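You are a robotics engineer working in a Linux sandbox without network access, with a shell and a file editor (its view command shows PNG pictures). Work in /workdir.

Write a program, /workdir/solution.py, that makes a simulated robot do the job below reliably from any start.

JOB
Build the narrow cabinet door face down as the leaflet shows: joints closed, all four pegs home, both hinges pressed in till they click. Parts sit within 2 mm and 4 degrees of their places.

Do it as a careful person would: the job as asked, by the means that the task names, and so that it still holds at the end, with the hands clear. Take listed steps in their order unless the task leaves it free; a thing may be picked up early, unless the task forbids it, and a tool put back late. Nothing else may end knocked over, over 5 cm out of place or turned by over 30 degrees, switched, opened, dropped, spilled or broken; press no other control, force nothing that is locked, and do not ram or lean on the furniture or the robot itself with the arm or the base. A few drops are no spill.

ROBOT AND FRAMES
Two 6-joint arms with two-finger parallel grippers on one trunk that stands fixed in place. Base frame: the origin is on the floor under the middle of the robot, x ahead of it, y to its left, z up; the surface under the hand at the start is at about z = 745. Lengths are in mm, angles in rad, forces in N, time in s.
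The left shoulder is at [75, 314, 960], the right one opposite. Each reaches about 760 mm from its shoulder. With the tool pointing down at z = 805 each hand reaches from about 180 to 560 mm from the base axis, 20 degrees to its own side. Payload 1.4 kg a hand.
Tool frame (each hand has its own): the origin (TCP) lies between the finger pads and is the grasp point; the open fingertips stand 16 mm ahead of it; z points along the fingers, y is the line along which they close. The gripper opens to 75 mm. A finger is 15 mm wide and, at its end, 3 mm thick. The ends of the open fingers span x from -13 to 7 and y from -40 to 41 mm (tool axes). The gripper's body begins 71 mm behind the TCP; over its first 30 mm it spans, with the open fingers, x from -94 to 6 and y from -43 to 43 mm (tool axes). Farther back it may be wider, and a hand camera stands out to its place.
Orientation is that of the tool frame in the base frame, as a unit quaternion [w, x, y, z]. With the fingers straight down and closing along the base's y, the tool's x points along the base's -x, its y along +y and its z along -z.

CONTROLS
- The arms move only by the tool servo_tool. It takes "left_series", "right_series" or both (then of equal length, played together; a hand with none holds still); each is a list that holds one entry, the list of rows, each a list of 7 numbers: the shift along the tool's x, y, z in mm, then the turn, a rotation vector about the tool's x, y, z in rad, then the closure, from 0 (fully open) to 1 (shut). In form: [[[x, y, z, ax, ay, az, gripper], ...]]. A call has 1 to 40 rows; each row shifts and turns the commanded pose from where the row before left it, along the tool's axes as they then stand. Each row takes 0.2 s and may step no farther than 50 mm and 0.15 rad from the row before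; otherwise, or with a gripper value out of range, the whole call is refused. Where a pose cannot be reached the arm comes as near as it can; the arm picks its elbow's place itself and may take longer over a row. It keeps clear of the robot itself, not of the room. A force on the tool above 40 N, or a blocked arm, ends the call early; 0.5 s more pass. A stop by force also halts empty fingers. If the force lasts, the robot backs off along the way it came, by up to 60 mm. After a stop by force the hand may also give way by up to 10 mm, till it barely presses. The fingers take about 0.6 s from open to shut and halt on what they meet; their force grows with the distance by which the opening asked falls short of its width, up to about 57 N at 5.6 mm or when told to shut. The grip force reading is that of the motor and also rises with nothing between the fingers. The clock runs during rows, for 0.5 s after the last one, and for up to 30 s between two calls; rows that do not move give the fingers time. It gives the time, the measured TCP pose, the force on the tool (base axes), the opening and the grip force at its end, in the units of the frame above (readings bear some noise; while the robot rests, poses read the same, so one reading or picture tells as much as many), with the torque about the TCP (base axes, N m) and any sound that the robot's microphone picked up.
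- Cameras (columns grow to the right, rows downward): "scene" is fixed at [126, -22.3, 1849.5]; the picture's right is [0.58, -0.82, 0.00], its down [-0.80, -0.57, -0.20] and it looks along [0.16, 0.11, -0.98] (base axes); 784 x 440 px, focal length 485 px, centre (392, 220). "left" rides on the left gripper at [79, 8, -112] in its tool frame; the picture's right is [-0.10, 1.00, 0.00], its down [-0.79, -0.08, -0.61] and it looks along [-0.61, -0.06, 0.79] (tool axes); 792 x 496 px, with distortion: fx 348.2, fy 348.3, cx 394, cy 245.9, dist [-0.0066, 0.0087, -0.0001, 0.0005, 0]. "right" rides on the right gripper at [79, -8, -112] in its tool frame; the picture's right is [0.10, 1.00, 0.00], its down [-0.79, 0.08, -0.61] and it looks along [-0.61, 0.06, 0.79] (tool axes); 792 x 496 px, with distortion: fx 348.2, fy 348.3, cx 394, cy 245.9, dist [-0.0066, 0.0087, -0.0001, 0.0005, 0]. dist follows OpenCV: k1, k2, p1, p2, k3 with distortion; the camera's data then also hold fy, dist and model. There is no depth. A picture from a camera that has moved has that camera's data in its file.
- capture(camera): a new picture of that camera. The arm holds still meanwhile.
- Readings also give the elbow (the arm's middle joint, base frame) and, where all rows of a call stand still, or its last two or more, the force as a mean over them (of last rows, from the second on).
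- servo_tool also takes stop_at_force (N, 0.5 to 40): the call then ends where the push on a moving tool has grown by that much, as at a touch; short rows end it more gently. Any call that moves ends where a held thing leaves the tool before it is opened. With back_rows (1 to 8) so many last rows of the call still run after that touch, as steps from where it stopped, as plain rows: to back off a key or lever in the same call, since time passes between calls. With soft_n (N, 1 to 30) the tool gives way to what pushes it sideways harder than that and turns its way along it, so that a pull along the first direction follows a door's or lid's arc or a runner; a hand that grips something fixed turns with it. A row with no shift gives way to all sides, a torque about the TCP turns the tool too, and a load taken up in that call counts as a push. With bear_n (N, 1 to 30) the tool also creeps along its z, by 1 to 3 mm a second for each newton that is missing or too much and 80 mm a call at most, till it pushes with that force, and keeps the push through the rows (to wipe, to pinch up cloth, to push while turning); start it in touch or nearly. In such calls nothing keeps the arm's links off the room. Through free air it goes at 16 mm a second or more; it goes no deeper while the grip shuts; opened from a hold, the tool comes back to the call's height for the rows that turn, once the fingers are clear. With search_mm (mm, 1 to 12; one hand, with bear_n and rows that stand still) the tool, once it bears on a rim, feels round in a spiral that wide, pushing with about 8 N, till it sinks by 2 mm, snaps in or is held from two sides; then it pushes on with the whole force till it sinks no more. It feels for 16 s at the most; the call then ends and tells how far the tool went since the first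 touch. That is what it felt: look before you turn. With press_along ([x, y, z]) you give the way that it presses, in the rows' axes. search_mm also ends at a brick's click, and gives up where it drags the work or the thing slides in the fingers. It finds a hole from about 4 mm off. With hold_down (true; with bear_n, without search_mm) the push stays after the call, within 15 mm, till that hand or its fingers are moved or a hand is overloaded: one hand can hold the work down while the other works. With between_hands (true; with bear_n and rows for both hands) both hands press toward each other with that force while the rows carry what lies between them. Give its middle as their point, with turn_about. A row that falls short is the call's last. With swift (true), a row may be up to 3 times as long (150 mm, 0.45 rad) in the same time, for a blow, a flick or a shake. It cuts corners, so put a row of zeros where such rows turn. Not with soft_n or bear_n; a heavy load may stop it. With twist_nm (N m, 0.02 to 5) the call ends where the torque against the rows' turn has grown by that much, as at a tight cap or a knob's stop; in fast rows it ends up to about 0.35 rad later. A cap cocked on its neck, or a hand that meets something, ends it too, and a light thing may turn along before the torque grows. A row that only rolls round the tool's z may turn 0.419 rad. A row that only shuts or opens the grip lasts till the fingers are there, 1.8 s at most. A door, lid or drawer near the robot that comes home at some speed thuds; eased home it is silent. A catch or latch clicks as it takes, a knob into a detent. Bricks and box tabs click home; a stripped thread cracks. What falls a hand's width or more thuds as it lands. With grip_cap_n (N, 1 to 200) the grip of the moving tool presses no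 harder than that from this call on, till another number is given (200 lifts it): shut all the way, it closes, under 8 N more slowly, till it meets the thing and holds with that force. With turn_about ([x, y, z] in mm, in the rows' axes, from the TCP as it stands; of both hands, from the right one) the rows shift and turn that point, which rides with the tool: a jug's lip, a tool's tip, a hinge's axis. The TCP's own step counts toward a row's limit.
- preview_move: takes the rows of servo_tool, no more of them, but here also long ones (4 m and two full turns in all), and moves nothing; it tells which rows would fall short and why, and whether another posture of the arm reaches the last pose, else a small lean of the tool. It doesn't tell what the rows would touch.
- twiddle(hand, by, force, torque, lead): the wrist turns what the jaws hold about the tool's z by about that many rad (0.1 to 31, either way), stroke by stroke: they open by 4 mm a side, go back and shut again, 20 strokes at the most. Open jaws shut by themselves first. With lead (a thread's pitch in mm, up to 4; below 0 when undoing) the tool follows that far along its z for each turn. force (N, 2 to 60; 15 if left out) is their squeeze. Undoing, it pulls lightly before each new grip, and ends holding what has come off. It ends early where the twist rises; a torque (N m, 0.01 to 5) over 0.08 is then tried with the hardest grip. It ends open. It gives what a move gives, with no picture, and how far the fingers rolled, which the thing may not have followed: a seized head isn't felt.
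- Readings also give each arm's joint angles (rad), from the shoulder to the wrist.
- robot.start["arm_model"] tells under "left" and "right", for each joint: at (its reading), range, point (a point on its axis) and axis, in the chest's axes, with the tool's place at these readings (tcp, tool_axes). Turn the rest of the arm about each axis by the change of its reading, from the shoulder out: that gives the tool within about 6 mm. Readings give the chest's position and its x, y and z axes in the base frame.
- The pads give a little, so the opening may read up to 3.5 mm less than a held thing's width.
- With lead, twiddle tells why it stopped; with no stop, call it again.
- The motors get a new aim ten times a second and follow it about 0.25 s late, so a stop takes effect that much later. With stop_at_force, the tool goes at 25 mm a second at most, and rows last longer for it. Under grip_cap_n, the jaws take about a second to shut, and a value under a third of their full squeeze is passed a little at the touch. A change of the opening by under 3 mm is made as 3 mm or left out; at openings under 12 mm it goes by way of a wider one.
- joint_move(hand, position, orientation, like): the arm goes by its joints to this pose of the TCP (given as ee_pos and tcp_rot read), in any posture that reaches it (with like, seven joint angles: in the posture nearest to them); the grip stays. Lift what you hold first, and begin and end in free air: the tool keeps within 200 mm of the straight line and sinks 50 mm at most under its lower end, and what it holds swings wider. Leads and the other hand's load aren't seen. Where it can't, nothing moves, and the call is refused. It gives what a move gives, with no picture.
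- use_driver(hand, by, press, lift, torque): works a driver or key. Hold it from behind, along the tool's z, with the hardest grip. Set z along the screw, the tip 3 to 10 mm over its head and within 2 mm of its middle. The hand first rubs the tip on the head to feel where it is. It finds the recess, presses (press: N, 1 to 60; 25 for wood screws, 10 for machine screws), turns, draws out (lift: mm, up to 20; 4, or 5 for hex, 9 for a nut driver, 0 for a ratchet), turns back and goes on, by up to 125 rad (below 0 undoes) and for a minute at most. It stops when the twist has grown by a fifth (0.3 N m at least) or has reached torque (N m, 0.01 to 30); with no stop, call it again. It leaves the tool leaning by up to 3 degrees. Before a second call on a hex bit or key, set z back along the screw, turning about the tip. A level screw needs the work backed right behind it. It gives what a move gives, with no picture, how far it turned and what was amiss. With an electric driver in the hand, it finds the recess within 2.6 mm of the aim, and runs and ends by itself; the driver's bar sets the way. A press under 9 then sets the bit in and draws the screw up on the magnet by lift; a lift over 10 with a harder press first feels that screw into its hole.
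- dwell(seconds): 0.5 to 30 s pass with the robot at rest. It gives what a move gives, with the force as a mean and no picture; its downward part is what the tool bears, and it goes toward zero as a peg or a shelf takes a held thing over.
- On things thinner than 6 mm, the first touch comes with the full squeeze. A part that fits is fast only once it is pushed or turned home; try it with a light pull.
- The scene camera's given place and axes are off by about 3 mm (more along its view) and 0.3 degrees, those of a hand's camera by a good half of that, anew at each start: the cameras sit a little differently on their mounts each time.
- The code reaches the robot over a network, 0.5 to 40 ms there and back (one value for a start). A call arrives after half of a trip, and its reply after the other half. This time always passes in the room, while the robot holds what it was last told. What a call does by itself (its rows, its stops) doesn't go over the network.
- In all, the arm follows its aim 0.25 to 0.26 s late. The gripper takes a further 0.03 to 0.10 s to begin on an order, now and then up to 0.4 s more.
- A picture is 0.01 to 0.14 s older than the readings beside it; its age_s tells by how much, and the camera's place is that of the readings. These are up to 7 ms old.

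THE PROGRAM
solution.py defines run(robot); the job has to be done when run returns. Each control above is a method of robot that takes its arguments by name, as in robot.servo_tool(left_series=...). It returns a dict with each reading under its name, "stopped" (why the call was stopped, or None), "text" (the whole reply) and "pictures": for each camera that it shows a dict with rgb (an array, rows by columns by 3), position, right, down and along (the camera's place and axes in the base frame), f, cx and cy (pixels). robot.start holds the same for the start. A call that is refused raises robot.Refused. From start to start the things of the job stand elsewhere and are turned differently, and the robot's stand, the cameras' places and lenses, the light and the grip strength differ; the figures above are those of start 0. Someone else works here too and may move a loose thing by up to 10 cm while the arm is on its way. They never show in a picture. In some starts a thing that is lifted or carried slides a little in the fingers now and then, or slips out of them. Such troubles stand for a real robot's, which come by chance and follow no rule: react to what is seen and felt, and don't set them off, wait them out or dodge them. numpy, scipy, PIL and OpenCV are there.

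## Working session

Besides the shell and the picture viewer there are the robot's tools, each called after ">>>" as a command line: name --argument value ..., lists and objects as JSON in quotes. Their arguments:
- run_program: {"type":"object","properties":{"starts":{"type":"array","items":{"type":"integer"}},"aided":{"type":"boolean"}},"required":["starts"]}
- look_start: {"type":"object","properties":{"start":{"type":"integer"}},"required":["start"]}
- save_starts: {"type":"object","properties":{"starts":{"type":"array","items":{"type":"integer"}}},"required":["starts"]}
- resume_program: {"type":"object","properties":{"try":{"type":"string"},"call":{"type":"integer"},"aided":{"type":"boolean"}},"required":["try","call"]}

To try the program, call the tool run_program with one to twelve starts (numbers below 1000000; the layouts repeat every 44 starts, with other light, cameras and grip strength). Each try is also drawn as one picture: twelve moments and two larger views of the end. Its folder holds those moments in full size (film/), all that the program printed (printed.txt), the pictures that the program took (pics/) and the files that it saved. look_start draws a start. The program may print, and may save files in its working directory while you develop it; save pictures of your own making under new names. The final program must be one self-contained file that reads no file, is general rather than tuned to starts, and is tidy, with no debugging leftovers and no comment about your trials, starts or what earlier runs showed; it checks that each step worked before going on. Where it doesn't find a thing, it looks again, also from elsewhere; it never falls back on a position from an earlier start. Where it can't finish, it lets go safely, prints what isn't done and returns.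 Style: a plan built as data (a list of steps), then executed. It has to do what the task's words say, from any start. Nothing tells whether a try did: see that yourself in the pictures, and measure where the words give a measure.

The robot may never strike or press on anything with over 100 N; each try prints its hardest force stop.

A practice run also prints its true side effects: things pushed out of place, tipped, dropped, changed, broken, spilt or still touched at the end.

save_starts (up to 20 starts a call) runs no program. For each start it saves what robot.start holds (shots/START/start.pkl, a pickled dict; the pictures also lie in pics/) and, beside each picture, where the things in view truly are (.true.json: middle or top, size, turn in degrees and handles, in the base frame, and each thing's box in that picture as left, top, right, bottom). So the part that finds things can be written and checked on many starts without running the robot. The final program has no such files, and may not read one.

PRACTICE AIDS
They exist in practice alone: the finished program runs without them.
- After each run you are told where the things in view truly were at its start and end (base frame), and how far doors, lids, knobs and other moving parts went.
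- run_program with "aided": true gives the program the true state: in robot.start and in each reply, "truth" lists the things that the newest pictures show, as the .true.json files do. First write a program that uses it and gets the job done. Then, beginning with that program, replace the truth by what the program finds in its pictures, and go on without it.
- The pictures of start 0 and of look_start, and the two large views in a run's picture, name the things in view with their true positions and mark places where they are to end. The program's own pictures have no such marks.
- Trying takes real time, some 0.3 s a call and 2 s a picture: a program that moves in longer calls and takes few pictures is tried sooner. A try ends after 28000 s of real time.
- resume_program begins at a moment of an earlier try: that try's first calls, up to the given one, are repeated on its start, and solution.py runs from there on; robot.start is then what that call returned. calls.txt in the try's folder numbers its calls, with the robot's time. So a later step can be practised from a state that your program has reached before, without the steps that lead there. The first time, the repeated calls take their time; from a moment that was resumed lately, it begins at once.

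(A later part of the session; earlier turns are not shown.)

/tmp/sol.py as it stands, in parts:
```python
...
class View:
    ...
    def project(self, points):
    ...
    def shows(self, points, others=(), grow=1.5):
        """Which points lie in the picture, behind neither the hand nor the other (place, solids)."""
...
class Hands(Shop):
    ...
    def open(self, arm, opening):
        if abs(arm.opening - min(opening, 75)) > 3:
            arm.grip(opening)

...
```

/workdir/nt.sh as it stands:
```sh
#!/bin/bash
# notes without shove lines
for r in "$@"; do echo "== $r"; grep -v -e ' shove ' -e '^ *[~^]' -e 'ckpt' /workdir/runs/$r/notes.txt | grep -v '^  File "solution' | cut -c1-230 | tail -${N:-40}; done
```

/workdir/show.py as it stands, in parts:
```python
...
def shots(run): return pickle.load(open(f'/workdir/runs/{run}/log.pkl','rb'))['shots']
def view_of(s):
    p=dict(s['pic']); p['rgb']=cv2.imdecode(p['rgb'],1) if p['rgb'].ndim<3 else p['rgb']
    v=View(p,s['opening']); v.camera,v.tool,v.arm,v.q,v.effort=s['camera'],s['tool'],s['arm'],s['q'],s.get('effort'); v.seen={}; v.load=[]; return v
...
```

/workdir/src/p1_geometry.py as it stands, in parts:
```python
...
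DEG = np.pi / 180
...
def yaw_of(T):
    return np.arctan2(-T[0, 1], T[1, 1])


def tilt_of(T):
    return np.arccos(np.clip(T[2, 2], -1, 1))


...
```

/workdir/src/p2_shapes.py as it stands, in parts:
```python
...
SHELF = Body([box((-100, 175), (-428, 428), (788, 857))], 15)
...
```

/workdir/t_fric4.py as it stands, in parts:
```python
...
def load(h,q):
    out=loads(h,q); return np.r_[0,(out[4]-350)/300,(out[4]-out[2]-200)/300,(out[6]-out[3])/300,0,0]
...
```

View /workdir/v/a.png

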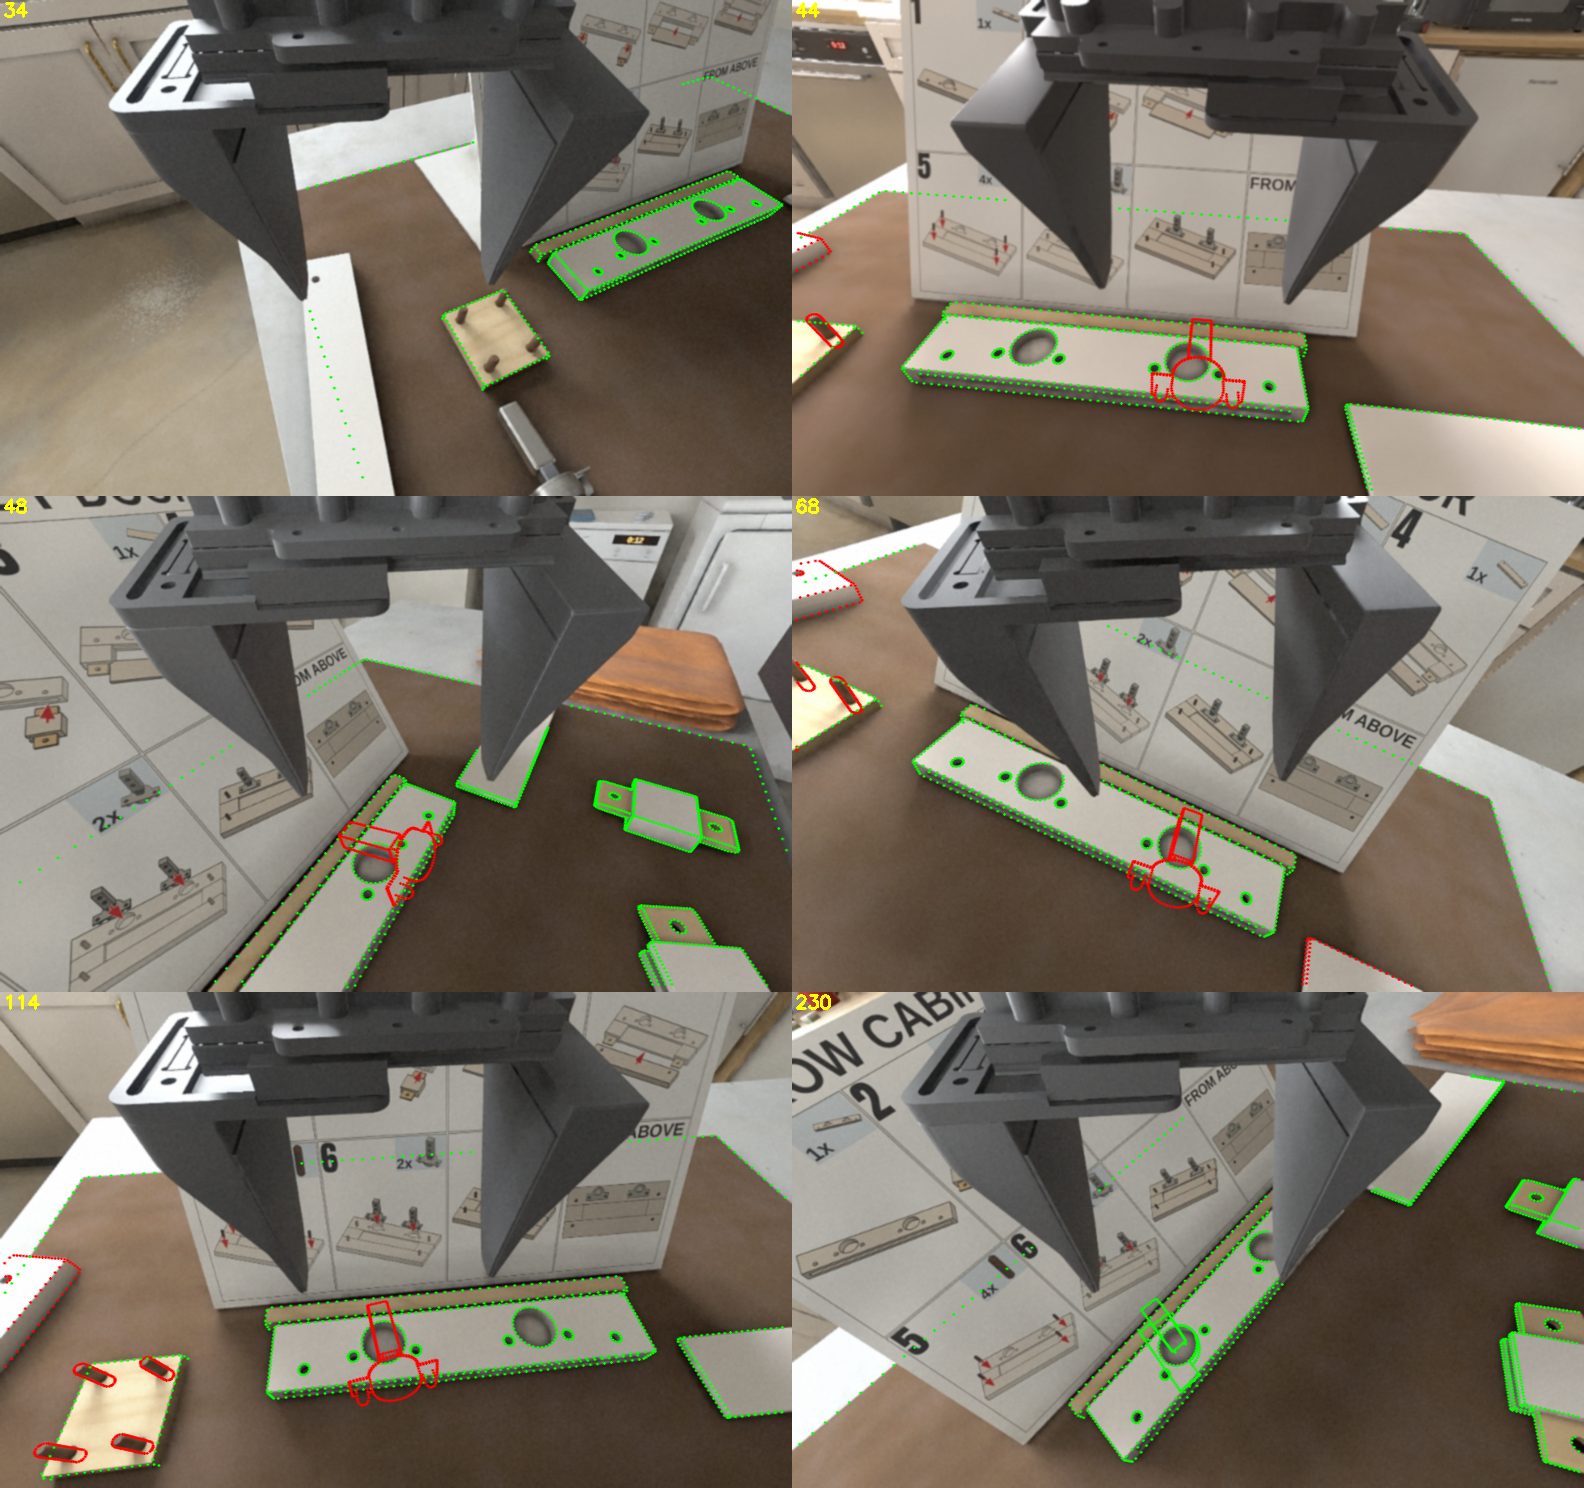

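```bash
cd /workdir; cat > t_cov.py <<'EOF'
import sys
from show import *
run=sys.argv[1]; P=np.array([[float(x) for x in sys.argv[2:5]]])
for s in shots(run):
    if s['n']>int(sys.argv[5]): break
    v=view_of(s); px=v.project(P)[0]
    inpic=(px>0).all() and px[0]<792 and px[1]<496
    if inpic: print(s['n'],s['arm'],px.round(),v.shows(P)[0],v.shows(P,[(np.eye(4),SHELF.solids)])[0],v.eye.round())
EOF
python3 t_cov.py 037_start23 190 268 760 136; grep -n "SHELF" src/p2_shapes.py src/p1_geometry.py; python3 - <<'EOF'
from show import *
s=shots('037_start23')[20]
for n,T,sc,h in s['things']: print(n,T[:3,3].round(),round(yaw_of(T)/DEG), round(tilt_of(T)/DEG))
EOF
ls shots/23/pics shots/23
```

```text
10 right [760. 245.] True True [ 368. -138.  973.]
14 right [705. 164.] True False [ 145.  -65. 1074.]
30 left [466.  32.] True False [ 146.  218. 1074.]
32 left [203.  19.] True True [ 151.  409. 1070.]
42 right [735. 111.] True False [ 135.    6. 1025.]
52 right [709. 221.] True True [ 369. -119. 1008.]
56 left [227.  43.] True True [ 155.  383. 1036.]
62 left [492.  23.] True False [ 151.  210. 1034.]
74 right [704. 224.] True True [ 368. -116. 1006.]
84 left [248. 101.] True True [ 175.  487. 1025.]
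86 left [14. 79.] True True [ 337.  506. 1034.]
88 left [  9. 359.] True True [ 473.  518. 1026.]
112 left [512.  55.] True True [ 166.  104. 1026.]
124 right [535. 319.] False False [ 193.  -95. 1036.]
126 right [774.  29.] True True [ 318. -135. 1026.]
128 right [682. 251.] True True [ 185. -317. 1026.]
134 right [682. 247.] True True [ 333. -160. 1007.]
src/p2_shapes.py:163:SHELF = Body([box((-100, 175), (-428, 428), (788, 857))], 15)
bored stile [453.  89. 754.] -1 0
plain stile [432. 494. 755.] -102 1
panel [ 404. -195.  754.] -1 0
rail [238.   3. 754.] 115 0
rail [ 260. -143.  754.] -1 0
hinge [305. 377. 776.] 177 104
hinge [418.  18. 794.] 180 105
peg [407. 325. 754.] -1 0
peg [408. 370. 754.] -1 0
peg [457. 324. 754.] -1 0
peg [458. 369. 754.] -1 0
bench [453.  89. 754.] -1 0
shots/23:
pics
start.pkl

shots/23/pics:
000_left.json
000_left.png
000_left.true.json
000_right.json
000_right.png
000_right.true.json
000_scene.json
000_scene.png
000_scene.true.json
```

```bash
cd /workdir; python3 show.py 037_start23 30 32 56 62 112 52 -c 2 -p; cat shots/23/pics/000_scene.true.json | head -c 2500
```

```text
{"time_s": 0.0, "things": [{"name": "bored stile", "centre": [451.0, 96.0, 763.0], "size": [300.0, 52.0, 19.0], "yaw": -90.0, "tilt": 0, "foot_top_z": [754.0, 773.0], "box": [392, 167, 482, 229]}, {"name": "plain stile", "centre": [422.0, 501.0, 763.0], "size": [300.0, 52.0, 19.0], "yaw": 169.0, "tilt": 0, "foot_top_z": [754.0, 773.0], "box": [283, 238, 384, 331]}, {"name": "door rail", "centre": [260.0, -139.0, 763.0], "size": [52.0, 104.0, 19.0], "yaw": -90.0, "tilt": 0, "foot_top_z": [754.0, 773.0], "box": [562, 180, 570, 194]}, {"name": "door rail", "centre": [237.0, 7.0, 763.0], "size": [52.0, 104.0, 19.0], "yaw": 26.0, "tilt": 0, "foot_top_z": [754.0, 773.0]},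 {"name": "raised door panel", "centre": [405.0, -189.0, 760.0], "size": [206.0, 59.0, 12.0], "yaw": -90.0, "tilt": 0, "foot_top_z": [754.0, 766.0], "box": [486, 144, 525, 179]}, {"name": "walnut peg", "centre": [401.0, 376.0, 772.0], "size": [8.0, 8.0, 36.0], "yaw": -90.0, "tilt": 0, "foot_top_z": [754.0, 790.0], "box": [377, 246, 381, 257]}, {"name": "walnut peg", "centre": [401.0, 331.0, 772.0], "size": [8.0, 8.0, 36.0], "yaw": -90.0, "tilt": 0, "foot_top_z": [754.0, 790.0], "box": [391, 237, 394, 248]}, {"name": "walnut peg", "centre": [451.0, 376.0, 772.0], "size": [8.0, 8.0, 36.0], "yaw": -90.0, "tilt": 0, "foot_top_z": [754.0, 790.0], "box": [360, 237, 364, 248]}, {"name": "walnut peg", "centre": [451.0, 331.0, 772.0], "size": [8.0, 8.0, 36.0], "yaw": -90.0, "tilt": 0, "foot_top_z": [754.0, 790.0], "box": [374, 228, 378, 239]}, {"name": "press-in hinge", "centre": [190.0, 268.0, 760.0], "size": [64.0, 36.0, 72.0], "yaw": 87.0, "tilt": 96, "foot_top_z": [739.0, 782.0]}, {"name": "press-in hinge", "centre": [332.0, 381.0, 766.0], "size": [64.0, 36.0, 72.0], "yaw": 86.0, "tilt": 105, "foot_top_z": [739.0, 792.0], "box": [386, 260, 422, 287]}, {"name": "door layout board", "centre": [438.0, 96.0, 756.0], "size": [820.0, 535.0, 23.0], "yaw": -90.0, "tilt": 0, "foot_top_z": [745.0, 768.0], "box": [245, 124, 594, 348]}, {"name": "cabinet door leaflet", "centre": [601.0, 96.0, 887.0], "size": [420.0, 193.0, 265.0], "yaw": -90.0, "tilt": 0, "foot_top_z": [754.0, 1019.0], "box": [311, 64, 470, 227]}]}
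```

View /workdir/v/a.png

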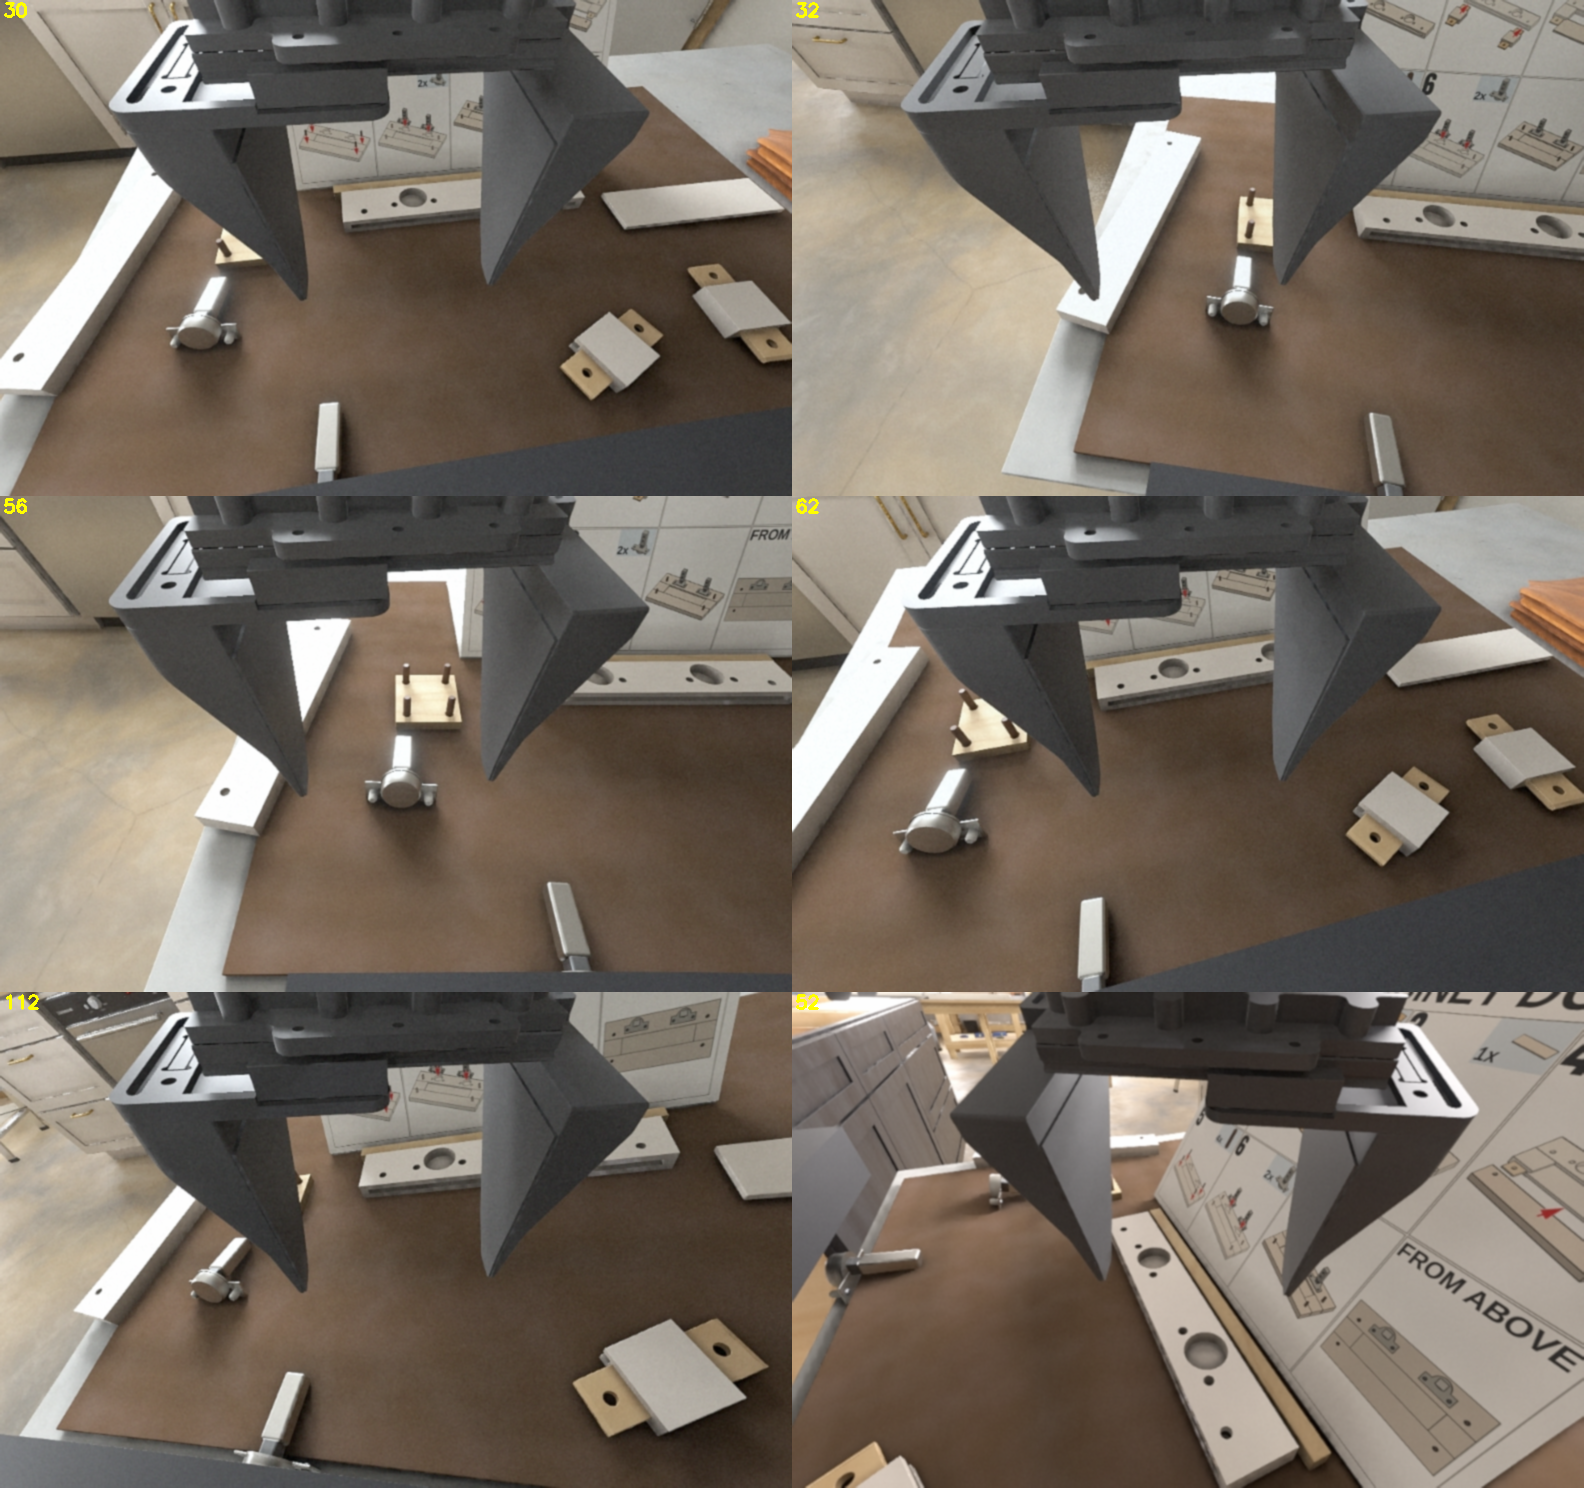

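View /workdir/shots/23/pics/000_scene.png

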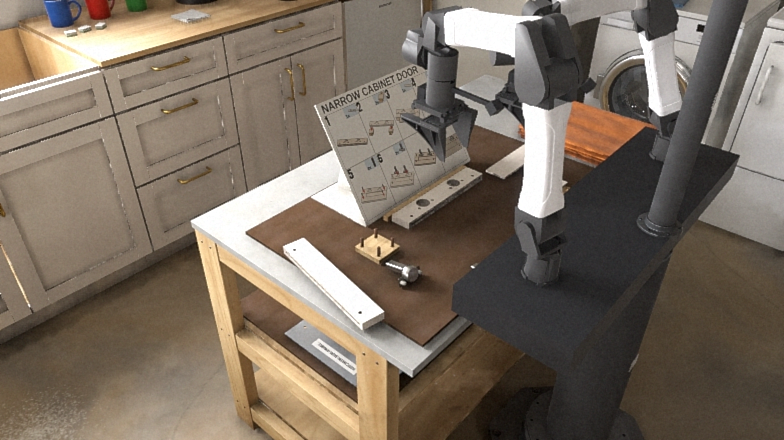

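```bash
cd /workdir; python3 - <<'EOF'
import json,glob
for k in range(44):
    try: T=json.load(open(f'shots/{k}/pics/000_scene.true.json'))['things']
    except Exception as e: print(k,'none'); continue
    b=[t for t in T if t['name']=='door layout board'][0]['centre']
    H=[t for t in T if 'hinge' in t['name']]
    if len(H)<2 or any(t['centre'][0]<270 or abs(t['tilt']-105)>2 for t in H): print(k,'board',b[:2],'near edge',b[0]-267.5,[(t['centre'],t['yaw'],t['tilt']) for t in H])
EOF
sed -n 100,180p src/p2_shapes.py
```

```text
0 board [488.0, 46.0] near edge 220.5 [([290.0, 304.0, 790.0], -90.0, 0), ([224.0, 250.0, 760.0], -89.0, 117)]
1 board [438.0, 96.0] near edge 170.5 [([225.0, 370.0, 766.0], -38.0, 105), ([320.0, 354.0, 790.0], -90.0, 0)]
3 board [538.0, 46.0] near edge 270.5 [([315.0, 320.0, 766.0], 98.0, 105), ([464.0, 308.0, 771.0], 88.0, 93)]
4 board [488.0, 96.0] near edge 220.5 [([290.0, 354.0, 790.0], -90.0, 0), ([582.0, 394.0, 766.0], 30.0, 105)]
5 board [438.0, 46.0] near edge 170.5 [([240.0, 304.0, 790.0], -90.0, 0), ([320.0, 304.0, 790.0], -90.0, 0)]
6 board [488.0, 146.0] near edge 220.5 [([242.0, 264.0, 760.0], 91.0, 96), ([372.0, 430.0, 766.0], -90.0, 105)]
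7 board [488.0, -54.0] near edge 220.5 [([263.0, 230.0, 766.0], -99.0, 105), ([370.0, 204.0, 790.0], -90.0, 0)]
9 board [449.0, 111.0] near edge 181.5 [([227.0, 367.0, 766.0], 46.0, 105), ([322.0, 385.0, 766.0], -78.0, 105)]
10 board [588.0, -4.0] near edge 320.5 [([390.0, 254.0, 790.0], -90.0, 0), ([484.0, 279.0, 766.0], -164.0, 105)]
11 board [443.0, 61.0] near edge 175.5 [([253.0, 345.0, 766.0], -40.0, 105), ([342.0, 338.0, 766.0], -164.0, 105)]
12 board [438.0, 96.0] near edge 170.5 [([240.0, 354.0, 790.0], -90.0, 0), ([320.0, 354.0, 790.0], -90.0, 0)]
15 board [538.0, 96.0] near edge 270.5 [([340.0, 354.0, 790.0], -90.0, 0), ([420.0, 354.0, 790.0], -90.0, 0)]
16 board [544.0, 109.0] near edge 276.5 [([318.0, 417.0, 766.0], 84.0, 105), ([300.0, 125.0, 760.0], 89.0, 96)]

    def seen_from(self, eye):
        """Which edge points show from eye, and toward which side of each the picture is lighter."""
        toward = unit(eye - self.edge)
        a, b = (self.face_a * toward).sum(1), (self.face_b * toward).sum(1)
        outline = (a > 0) != (b > 0)
        shows = outline | ((a > 0) & (b > 0) & (self.kind != self.SMOOTH))
        index = np.flatnonzero(shows & ((self.kind < self.LINE) | (a > 0.2)))
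        for s in self.solids:
            index = index[~s.hides(eye, self.edge[index])]
        return index, np.where(outline[:, None], -(self.face_a + self.face_b), self.light)[index]


class Outline:
    """Lines that are seen whole, from one side."""
    bright, contrast = False, 1.0

    def __init__(self, lines, step=2.0):
        pieces = [(a + t * (b - a), unit(b - a)) for line in lines for a, b in zip(line, line[1:])
                  for t in np.arange(0.5, np.linalg.norm(b - a), step) / np.linalg.norm(b - a)]
        self.edge, self.tangent = np.array(pieces).transpose(1, 0, 2)
        self.kind = np.full(len(pieces), Shape.LINE)

    def seen_from(self, eye):
        return np.arange(len(self.edge)), 0 * self.edge


def stile_shape(bored):
    holes = [(-12, y, 19, 4.15) for y in (-124, 124)]
    if bored:
        holes += [(3.5, y, 19, 17.6) for y in (-62, 62)] + [(-6, y + d, 19, 4.15) for y in (-62, 62) for d in (-24.5, 24.5)]
    return Shape([box((-26, 26), (-150, 150), (0, 19))], holes, [((-26, -141, 13), (-26, 141, 13), (-1, 0, 0), UP)])


def rail_shape():
    tenons = [Solid([(s * x, y, 9.5 + z * half) for x, half in ((24, 3), (48, 3), (52, 1.5)) for y in (-17, 17) for z in (-1, 1)])
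              for s in (1, -1)]
    body = [box((-24, 24), (-26, 26), (13, 19)), box((-24, 24), (-19, 26), (6, 13)), box((-24, 24), (-26, 26), (0, 6))]
    return Shape(body + tenons, [(x, 0, 12.5, 4.4) for x in (-38, 38)], step=2)


def hinge_shape():
    cup = [drum(0, 0, [(16, 0), (17.4, 2.2), (17.4, 12)], 24), drum(0, 0, [(18, 12), (18, 13)], 24)]
    flange = [box((-18.25, 0.5), (-32, 32), (12, 13))]
    dowels = [drum(-9.5, y, [(2.5, 0.5), (4.1, 3), (4.1, 12)], 10) for y in (-24.5, 24.5)]
    arm = [box((-4, 6.5), (-5.5, 5.5), (12, 23.5)), box((-5.5, 7.75), (-8, 8), (23.5, 72))]
    return Shape(cup + flange + dowels + arm, step=2, bright=False)


BORED_STILE, PLAIN_STILE, RAIL, HINGE = stile_shape(True), stile_shape(False), rail_shape(), hinge_shape()
PANEL = Shape([box((-29.5, 29.5), (-103, 103), (6.5, 12)), box((-17, 17), (-91, 91), (0, 6.5))])
PEG = Shape([drum(0, 0, [(2.55, 0), (3.75, 2), (3.75, 34), (2.55, 36)], 12)], step=1.5, bright=False, contrast=0.4)
HELD_PEG = Shape(PEG.solids, [(0, 0, 36, 2.55)], step=1.5, bright=False, contrast=0.4)

BOARD_Z = 754.0
BOARD, FENCE, PEG_BLOCK = box((-280.5, 254.5), (-410, 410), (-9, 0)), box((31.6, 46), (-160, 160), (0, 14)), box((-62, 12), (223, 292), (0, 12))
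BENCH = Shape([BOARD, FENCE, PEG_BLOCK], step=5, bright=False)
PEG_STORE = [(-50, 235), (-50, 280), (0, 235), (0, 280)]
BENCH.blots = [Blot(x, y, 12, 4.6) for x, y in PEG_STORE]
LEAFLET = Body([Solid([(x, y, z) for x, z in ((52, 0), (218, 275), (250, 275), (250, 0)) for y in (-212, 212)])], 15)
TABLE = Body([box((-900, 900), (-900, 900), (-60, -9))], 2000)
GROUND, FITTINGS = Body([BOARD] + TABLE.solids, 2000), Body([FENCE, PEG_BLOCK])
BESIDE_BOARD = Body([box((-280, 250), (-800, -425), (-9, 40))], 25)
SHELF = Body([box((-100, 175), (-428, 428), (788, 857))], 15)

FINGER = np.array([(7, 0, 15), (7, 2.5, 15), (-6, 0, 16.4), (-6, 2.5, 16.4), (7, 25, -56), (7, 27, -72), (7, 0, -72),
                   (-60, 0, -50), (-60, 14, -50), (-62, 0, -72), (-62, 27, -72)], float)
FINGER_OUTLINE = np.array([(-43.3, 0, -38), (-5.9, 0, 16.4), (7, 0.5, 13.8), (7, 2.1, 13.8), (7, 7, -13.2), (7, 18.2, -40)])
FINGERTIP = np.array([0.5, 0.0, 15.7])
FINGER_AXIS = np.array([0.3, 0.0, 0.954])
HANDS = {}


def hand_body(opening):
    """The fingers, the palm, the fingers' slides, the wrist and the camera, in the tool frame."""
    half = round(opening / 2)
    if half not in HANDS:
        fingers = [Solid((FINGER + (0, half, 0)) * (1, s, 1)) for s in (1, -1)]
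        HANDS[half] = Body(fingers + [box((-94, 7), (-48, 48), (-104, -64)), box((-94, -50), (-half - 22, half + 22), (-72, -50)),
                                      drum(-44, 0, [(36, -104), (36, -200)], 8), box((0, 98), (-26, 26), (-140, -94))])
    return HANDS[half]Traceback (most recent call last):
  File "<stdin>", line 5, in <module>
IndexError: list index out of range
```

```bash
cd /workdir; python3 - <<'EOF'
import json,glob
for k in range(44):
    T=[]
    for f in glob.glob(f'shots/{k}/pics/*.true.json'):
        for t in json.load(open(f))['things']:
            if not any(u['name']==t['name'] and u['centre']==t['centre'] for u in T): T.append(t)
    b=[t for t in T if t['name']=='bored stile'][0]['centre']
    H=[t for t in T if 'hinge' in t['name']]
    if len(H)<2 or any(t['centre'][0]<250 or abs(t['tilt']-105)>2 and t['tilt'] for t in H): print(k,'near edge',b[0]-280.5,[(t['centre'],t['yaw'],t['tilt']) for t in H])
EOF
```

```text
0 near edge 220.5 [([290.0, 304.0, 790.0], -90.0, 0), ([224.0, 250.0, 760.0], -89.0, 117)]
1 near edge 170.5 [([225.0, 370.0, 766.0], -38.0, 105), ([320.0, 354.0, 790.0], -90.0, 0)]
3 near edge 270.5 [([315.0, 320.0, 766.0], 98.0, 105), ([464.0, 308.0, 771.0], 88.0, 93)]
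5 near edge 170.5 [([240.0, 304.0, 790.0], -90.0, 0), ([320.0, 304.0, 790.0], -90.0, 0)]
6 near edge 220.5 [([242.0, 264.0, 760.0], 91.0, 96), ([372.0, 430.0, 766.0], -90.0, 105)]
9 near edge 180.5 [([227.0, 367.0, 766.0], 46.0, 105), ([322.0, 385.0, 766.0], -78.0, 105)]
12 near edge 170.5 [([240.0, 354.0, 790.0], -90.0, 0), ([320.0, 354.0, 790.0], -90.0, 0)]
16 near edge 276.5 [([318.0, 417.0, 766.0], 84.0, 105), ([300.0, 125.0, 760.0], 89.0, 96)]
19 near edge 269.5 [([473.0, 450.0, 753.0], -165.0, 112), ([383.0, 285.0, 766.0], 168.0, 105)]
21 near edge 269.5 [([276.0, 144.0, 760.0], -92.0, 116), ([354.0, 255.0, 766.0], -9.0, 105)]
22 near edge 220.5 [([242.0, 381.0, 765.0], -111.0, 107), ([373.0, 367.0, 766.0], -52.0, 105)]
23 near edge 170.5 [([190.0, 268.0, 760.0], 87.0, 96), ([332.0, 381.0, 766.0], 86.0, 105)]
30 near edge 170.5 [([240.0, 404.0, 790.0], -90.0, 0), ([334.0, 446.0, 766.0], -175.0, 104)]
33 near edge 270.5 [([366.0, 312.0, 769.0], 86.0, 97), ([420.0, 304.0, 790.0], -91.0, 0)]
37 near edge 179.5 [([216.0, 248.0, 766.0], -161.0, 105), ([337.0, 215.0, 766.0], -57.0, 105)]
41 near edge 169.5 [([222.0, 274.0, 766.0], -45.0, 105), ([530.0, 330.0, 766.0], 93.0, 105)]
42 near edge 275.5 [([445.0, 359.0, 766.0], -16.0, 105), ([286.0, 301.0, 761.0], -89.0, 113)]
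43 near edge 170.5 [([233.0, 377.0, 766.0], 81.0, 105), ([320.0, 354.0, 790.0], -90.0, 0)]
```

```bash
cd /workdir; N=400 ./nt.sh 037_start29 | awk '/STEP left hinge/{p=1} p' | grep -v -e '\] over' -e stooped | cut -c1-200 | head -110
```

```text
[527] STEP left hinge 1 inf
[527] fetch hinge left 1.60 True [-216.61  259.73   -0.1 ] 4.21 grip [-4.03  0.   61.11] [ 0.5   0.   -0.87]
[535] took hinge left True 17.50 [-0.28 -0.18  0.86 -0.21 -0.23  0.15]
[537] hold left [26.19  0.33 53.38] [ -0.04 -25.41  -0.74]
[560] touch [-0.15  0.63  3.12 -0.   -0.    0.  ] [26.02  0.26 53.78]
[565] press 10 [ 0.3   0.89  0.68  0.   -0.    0.  ] [  0.55  -0.75 -11.61]  None
[566] press 16 [ 0.61  0.72 -0.53 -0.01  0.    0.01] [  0.7   -1.18 -18.67] snap None
[571] TRUTH boredsti [566, 98, 763] y0 t0; plainsti [466, 98, 763] y180 t0; presshin [569, 160, 798] y0 t0; presshin [411, 385, 766] y-58 t105;
[571] PASSED left hinge
[571] STEP right hinge 1 inf
[571] fetch hinge left 7.59 False [-138.04  256.64   21.31] 103.77 grip [ 8.5   0.   48.01] [-0.87  0.   -0.5 ]
[579] took hinge left True 17.10 [ 0.65 -0.03  0.6   0.07 -0.16 -0.61]
[589] fetch hinge left 2.06 True [-172.1   245.3    -0.09] 0.02 grip [-4.49  0.   60.19] [ 0.64  0.   -0.77]
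[597] took hinge left True 17.50 [-1.02 -0.15  0.3  -0.09 -0.22  0.17]
[599] hold left [35.24  0.82 48.6 ] [ 30.93 -31.79  85.17]
[630] touch [ 1.9  -0.28  4.46 -0.01 -0.   -0.  ] [35.24  0.82 48.6 ]
[659] press 10 [ -3.87   4.71 -26.41   0.01   0.03  -0.01] [-1.25  0.8  -8.28]  None
[660] press 16 [ -0.58   3.3  -23.8   -0.     0.02  -0.  ] [ -1.39   0.24 -13.24]  stopped in row 7 (left hand): the arm was blocked; the commanded pose is now the measured one
[661] press 22 [  1.92   2.55 -28.05  -0.01   0.01  -0.  ] [ -3.25   0.82 -17.7 ]  stopped in row 11 (left hand): the arm was blocked; the commanded pose is now the measured one
[662] press 27 [  2.75   1.96 -28.08  -0.01  -0.    -0.  ] [ -3.3    1.42 -24.94]  stopped in row 11 (left hand): the arm was blocked; the commanded pose is now the measured one
[663] press 32 [  4.72   1.4  -25.79  -0.02  -0.02  -0.  ] [ -3.72   1.68 -28.12]  stopped in row 10 (left hand): the arm was blocked; the commanded pose is now the measured one
[664] press 37 [  5.62   0.68 -24.36  -0.02  -0.03  -0.  ] [ 0.5  0.8 -1.5]  stopped in row 10 (left hand): the arm was blocked; the commanded pose is now the measured one
[665] press 42 [  6.53   0.16 -23.43  -0.03  -0.04  -0.01] [-0.7  0.9 -1.3]  stopped in row 10 (left hand): the arm was blocked; the commanded pose is now the measured one
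[668] SETBACK the hinge does not click
[682] find hinge True
[684] confirm hinge 0 0.17
[684] unconfirmed hinge True 20.43
[686] confirm hinge 0.17 0.02
[686] unconfirmed hinge True 37.04
[690] confirm hinge 0.10 0
[690] unconfirmed hinge True 104.96
[692] confirm hinge 0.05 0.31
[692] STEP right hinge 2 inf
[692] fetch hinge left 12.28 False [-236.49  -60.96   21.06] 104.91 grip [ 7.34 -0.   34.78] [-0.77  0.    0.64]
[698] SETBACK the hinge is not where it was
[700] find hinge True
[702] confirm hinge 0 0.10
[702] STEP right hinge 3 inf
[702] fetch hinge left 12.93 False [-234.41  -58.33   21.1 ] 104.80 grip [10.93 -0.   53.32] [-0.94  0.    0.34]
[711] took hinge left True 17.10 [-1.93 -0.14 -1.28  0.12  0.17 -0.1 ]
[716] SETBACK the left hand has met something
[722] SETBACK the left arm cannot reach that far
[724] STEP right hinge 4 inf
[724] fetch hinge right 6.24 False [-209.7    31.89   56.67] 107.93 grip [ 4.11  0.   63.03] [-0.87  0.   -0.5 ]
[729] SETBACK the hinge is not where it was
[731] find hinge True
[735] confirm hinge 0 0.04
[735] unconfirmed hinge True 43.08
[737] confirm hinge 0.23 0.14
[737] STEP right hinge 5 inf
[737] fetch hinge right 7.62 False [-202.72   56.87   23.46] 102.07 grip [ 9.97  0.   40.33] [-0.87  0.   -0.5 ]
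[741] SETBACK the hinge is not where it was
[743] find hinge True
[747] confirm hinge 0 0.18
[747] STEP right hinge 6 inf
[747] fetch hinge left 8.43 False [-202.9    57.54   21.11] 100.20 grip [10.42 -0.   43.89] [-0.94  0.   -0.34]
[755] took hinge left True 17.50 [ 0.95 -0.03 -0.61 -0.26 -0.29  0.65]
[765] fetch hinge right 2.98 True [-173.39   -0.26   -0.11] 0.01 grip [-4.91  0.   58.18] [ 0.87  0.   -0.5 ]
[774] took hinge right True 17.10 [-1.58  0.56 -0.6   0.14  0.13  0.33]
[776] hold right [48.13  1.65 34.22] [ 46.21 -46.45  80.18]
[790] touch [ 0.39  0.88  9.92 -0.   -0.    0.  ] [48.08  1.57 34.24]
[812] touch [-1.16  0.85 10.   -0.   -0.   -0.  ] [48.03  1.45 34.28]
[823] touch [ 0.78 -0.2  10.19 -0.   -0.   -0.  ] [48.07  1.39 34.28]
[838] touch [ 1.71  0.05 11.07 -0.    0.   -0.  ] [48.07  1.39 34.28]
[850] touch [-0.17  1.16 10.01 -0.    0.   -0.  ] [48.02  1.35 34.27]
[873] touch [ 0.91 -0.59  9.84 -0.   -0.   -0.  ] [48.05  1.32 34.25]
[891] touch [-2.6   0.03 10.17 -0.    0.   -0.  ] [48.07  1.26 34.22]
[919] touch [ 0.68  0.96 10.07  0.   -0.    0.  ] [48.09  1.23 34.21]
[920] SETBACK the hinge does not find its hole
[931] STEP right hinge 7 inf
[931] fetch hinge left 1.91 True [-177.53  -59.57   -0.13] 0.01 grip [-4.49  0.   60.19] [ 0.64  0.   -0.77]
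[936] SETBACK the hinge is not where it was
[938] find hinge True
[940] confirm hinge 0 0
[940] unconfirmed hinge True 75.74
[942] confirm hinge 0.37 0.36
[942] STEP right hinge 8 inf
[942] fetch hinge right 6.12 False [-172.96  -57.96    2.43] 4.47 grip [ 6.49 -0.   60.19] [-0.64  0.   -0.77]
[952] took hinge right True 17.50 [-0.43 -0.35 -0.37 -0.12  0.02  0.37]
[962] fetch hinge left 1.86 True [-175.7  -118.17   -0.13] 0.00 grip [-4.49  0.   60.19] [ 0.64  0.   -0.77]
[972] took hinge left True 17.50 [-0.26 -0.55 -0.42 -0.01 -0.09  0.29]
[974] hold left [34.85 -0.3  49.39] [-31.3  -31.36 -86.11]
[995] touch [ 0.32 -0.64  2.96 -0.   -0.    0.  ] [34.87 -0.52 49.36]
[1001] press 10 [ 0.73 -0.68 -0.14 -0.   -0.    0.  ] [  0.6    0.49 -11.61]  None
[1002] press 16 [ 3.77 -2.01  4.32 -0.   -0.02  0.  ] [  1.45   0.43 -17.68]  stopped in row 7 (left hand): the arm was blocked; the commanded pose is now the measured one
[1003] press 22 [ 4.12 -1.64  2.86 -0.   -0.02 -0.  ] [ -1.75   1.17 -20.7 ] snap stopped in row 11 (left hand): the arm was blocked; the commanded pose is now the measured one
[1008] TRUTH boredsti [566, 98, 763] y0 t0; plainsti [466, 98, 763] y180 t0; presshin [569, 159, 798] y0 t0; presshin [568, 35, 798] y-1 t0;
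[1008] PASSED right hinge
[1008] STEP panel centred 1 1.82
[1010] gauge -2.98 0.00 [-2.  2.] True
[1010] TRUTH boredsti [566, 98, 763] y0 t0; plainsti [466, 98, 763] y180 t0; doorpan [517, 96, 760] y180 t0;
[1010] push right 70 [ 0.57  0.   -0.82] [-14.89   0.    20.8 ]
[1036] gauge 5.51 8.49 [-2. -2.] True
[1036] TRUTH boredsti [565, 104, 763] y-1 t0; plainsti [465, 105, 763] y180 t0; doorpan [517, 102, 760] y179 t0;
[1036] slid 4.50 6.74 {1: np.float64(-1.7546545628209556), -1: 0.0}
[1036] push left 70 [ 0.5   0.   -0.87] [-14.82   0.    20.99]
[1062] gauge 3.50 -2.01 [0.01 0.01] True
[1062] TRUTH boredsti [565, 102, 763] y-1 t0; plainsti [465, 103, 763] y179 t0; doorpan [517, 102, 760] y179 t0;
[1062] slid -2.00 1.99 {1: np.float64(-1.7546545628209556), -1: np.float64(-0.015775940860147886)}
[1062] PASSED panel centred
[1064] END [] time 1764.10 cpu 214.47
```

```bash
cd /workdir; python3 show.py 037_start29 -l 595 632;  python3 show.py 037_start29 -l 772 792; python3 show.py 037_start29 599 630 776 790 -c 2 -k 250,150,550,450 -s 2
```

```text
597 l hin:0.54 ben:0.85
599 l *hin:- ben:0.76
601 l bor:0.80 *hin:-
606 l bor:0.83 *hin:-
630 l bor:0.77 *hin:-
774 r pla:0.73 hin:0.34 ben:0.76
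776 r pla:0.77 *hin:- ben:0.68
778 r bor:0.87 *hin:0.32
781 r bor:0.72 *hin:-
790 r bor:0.91 *hin:0.30
```

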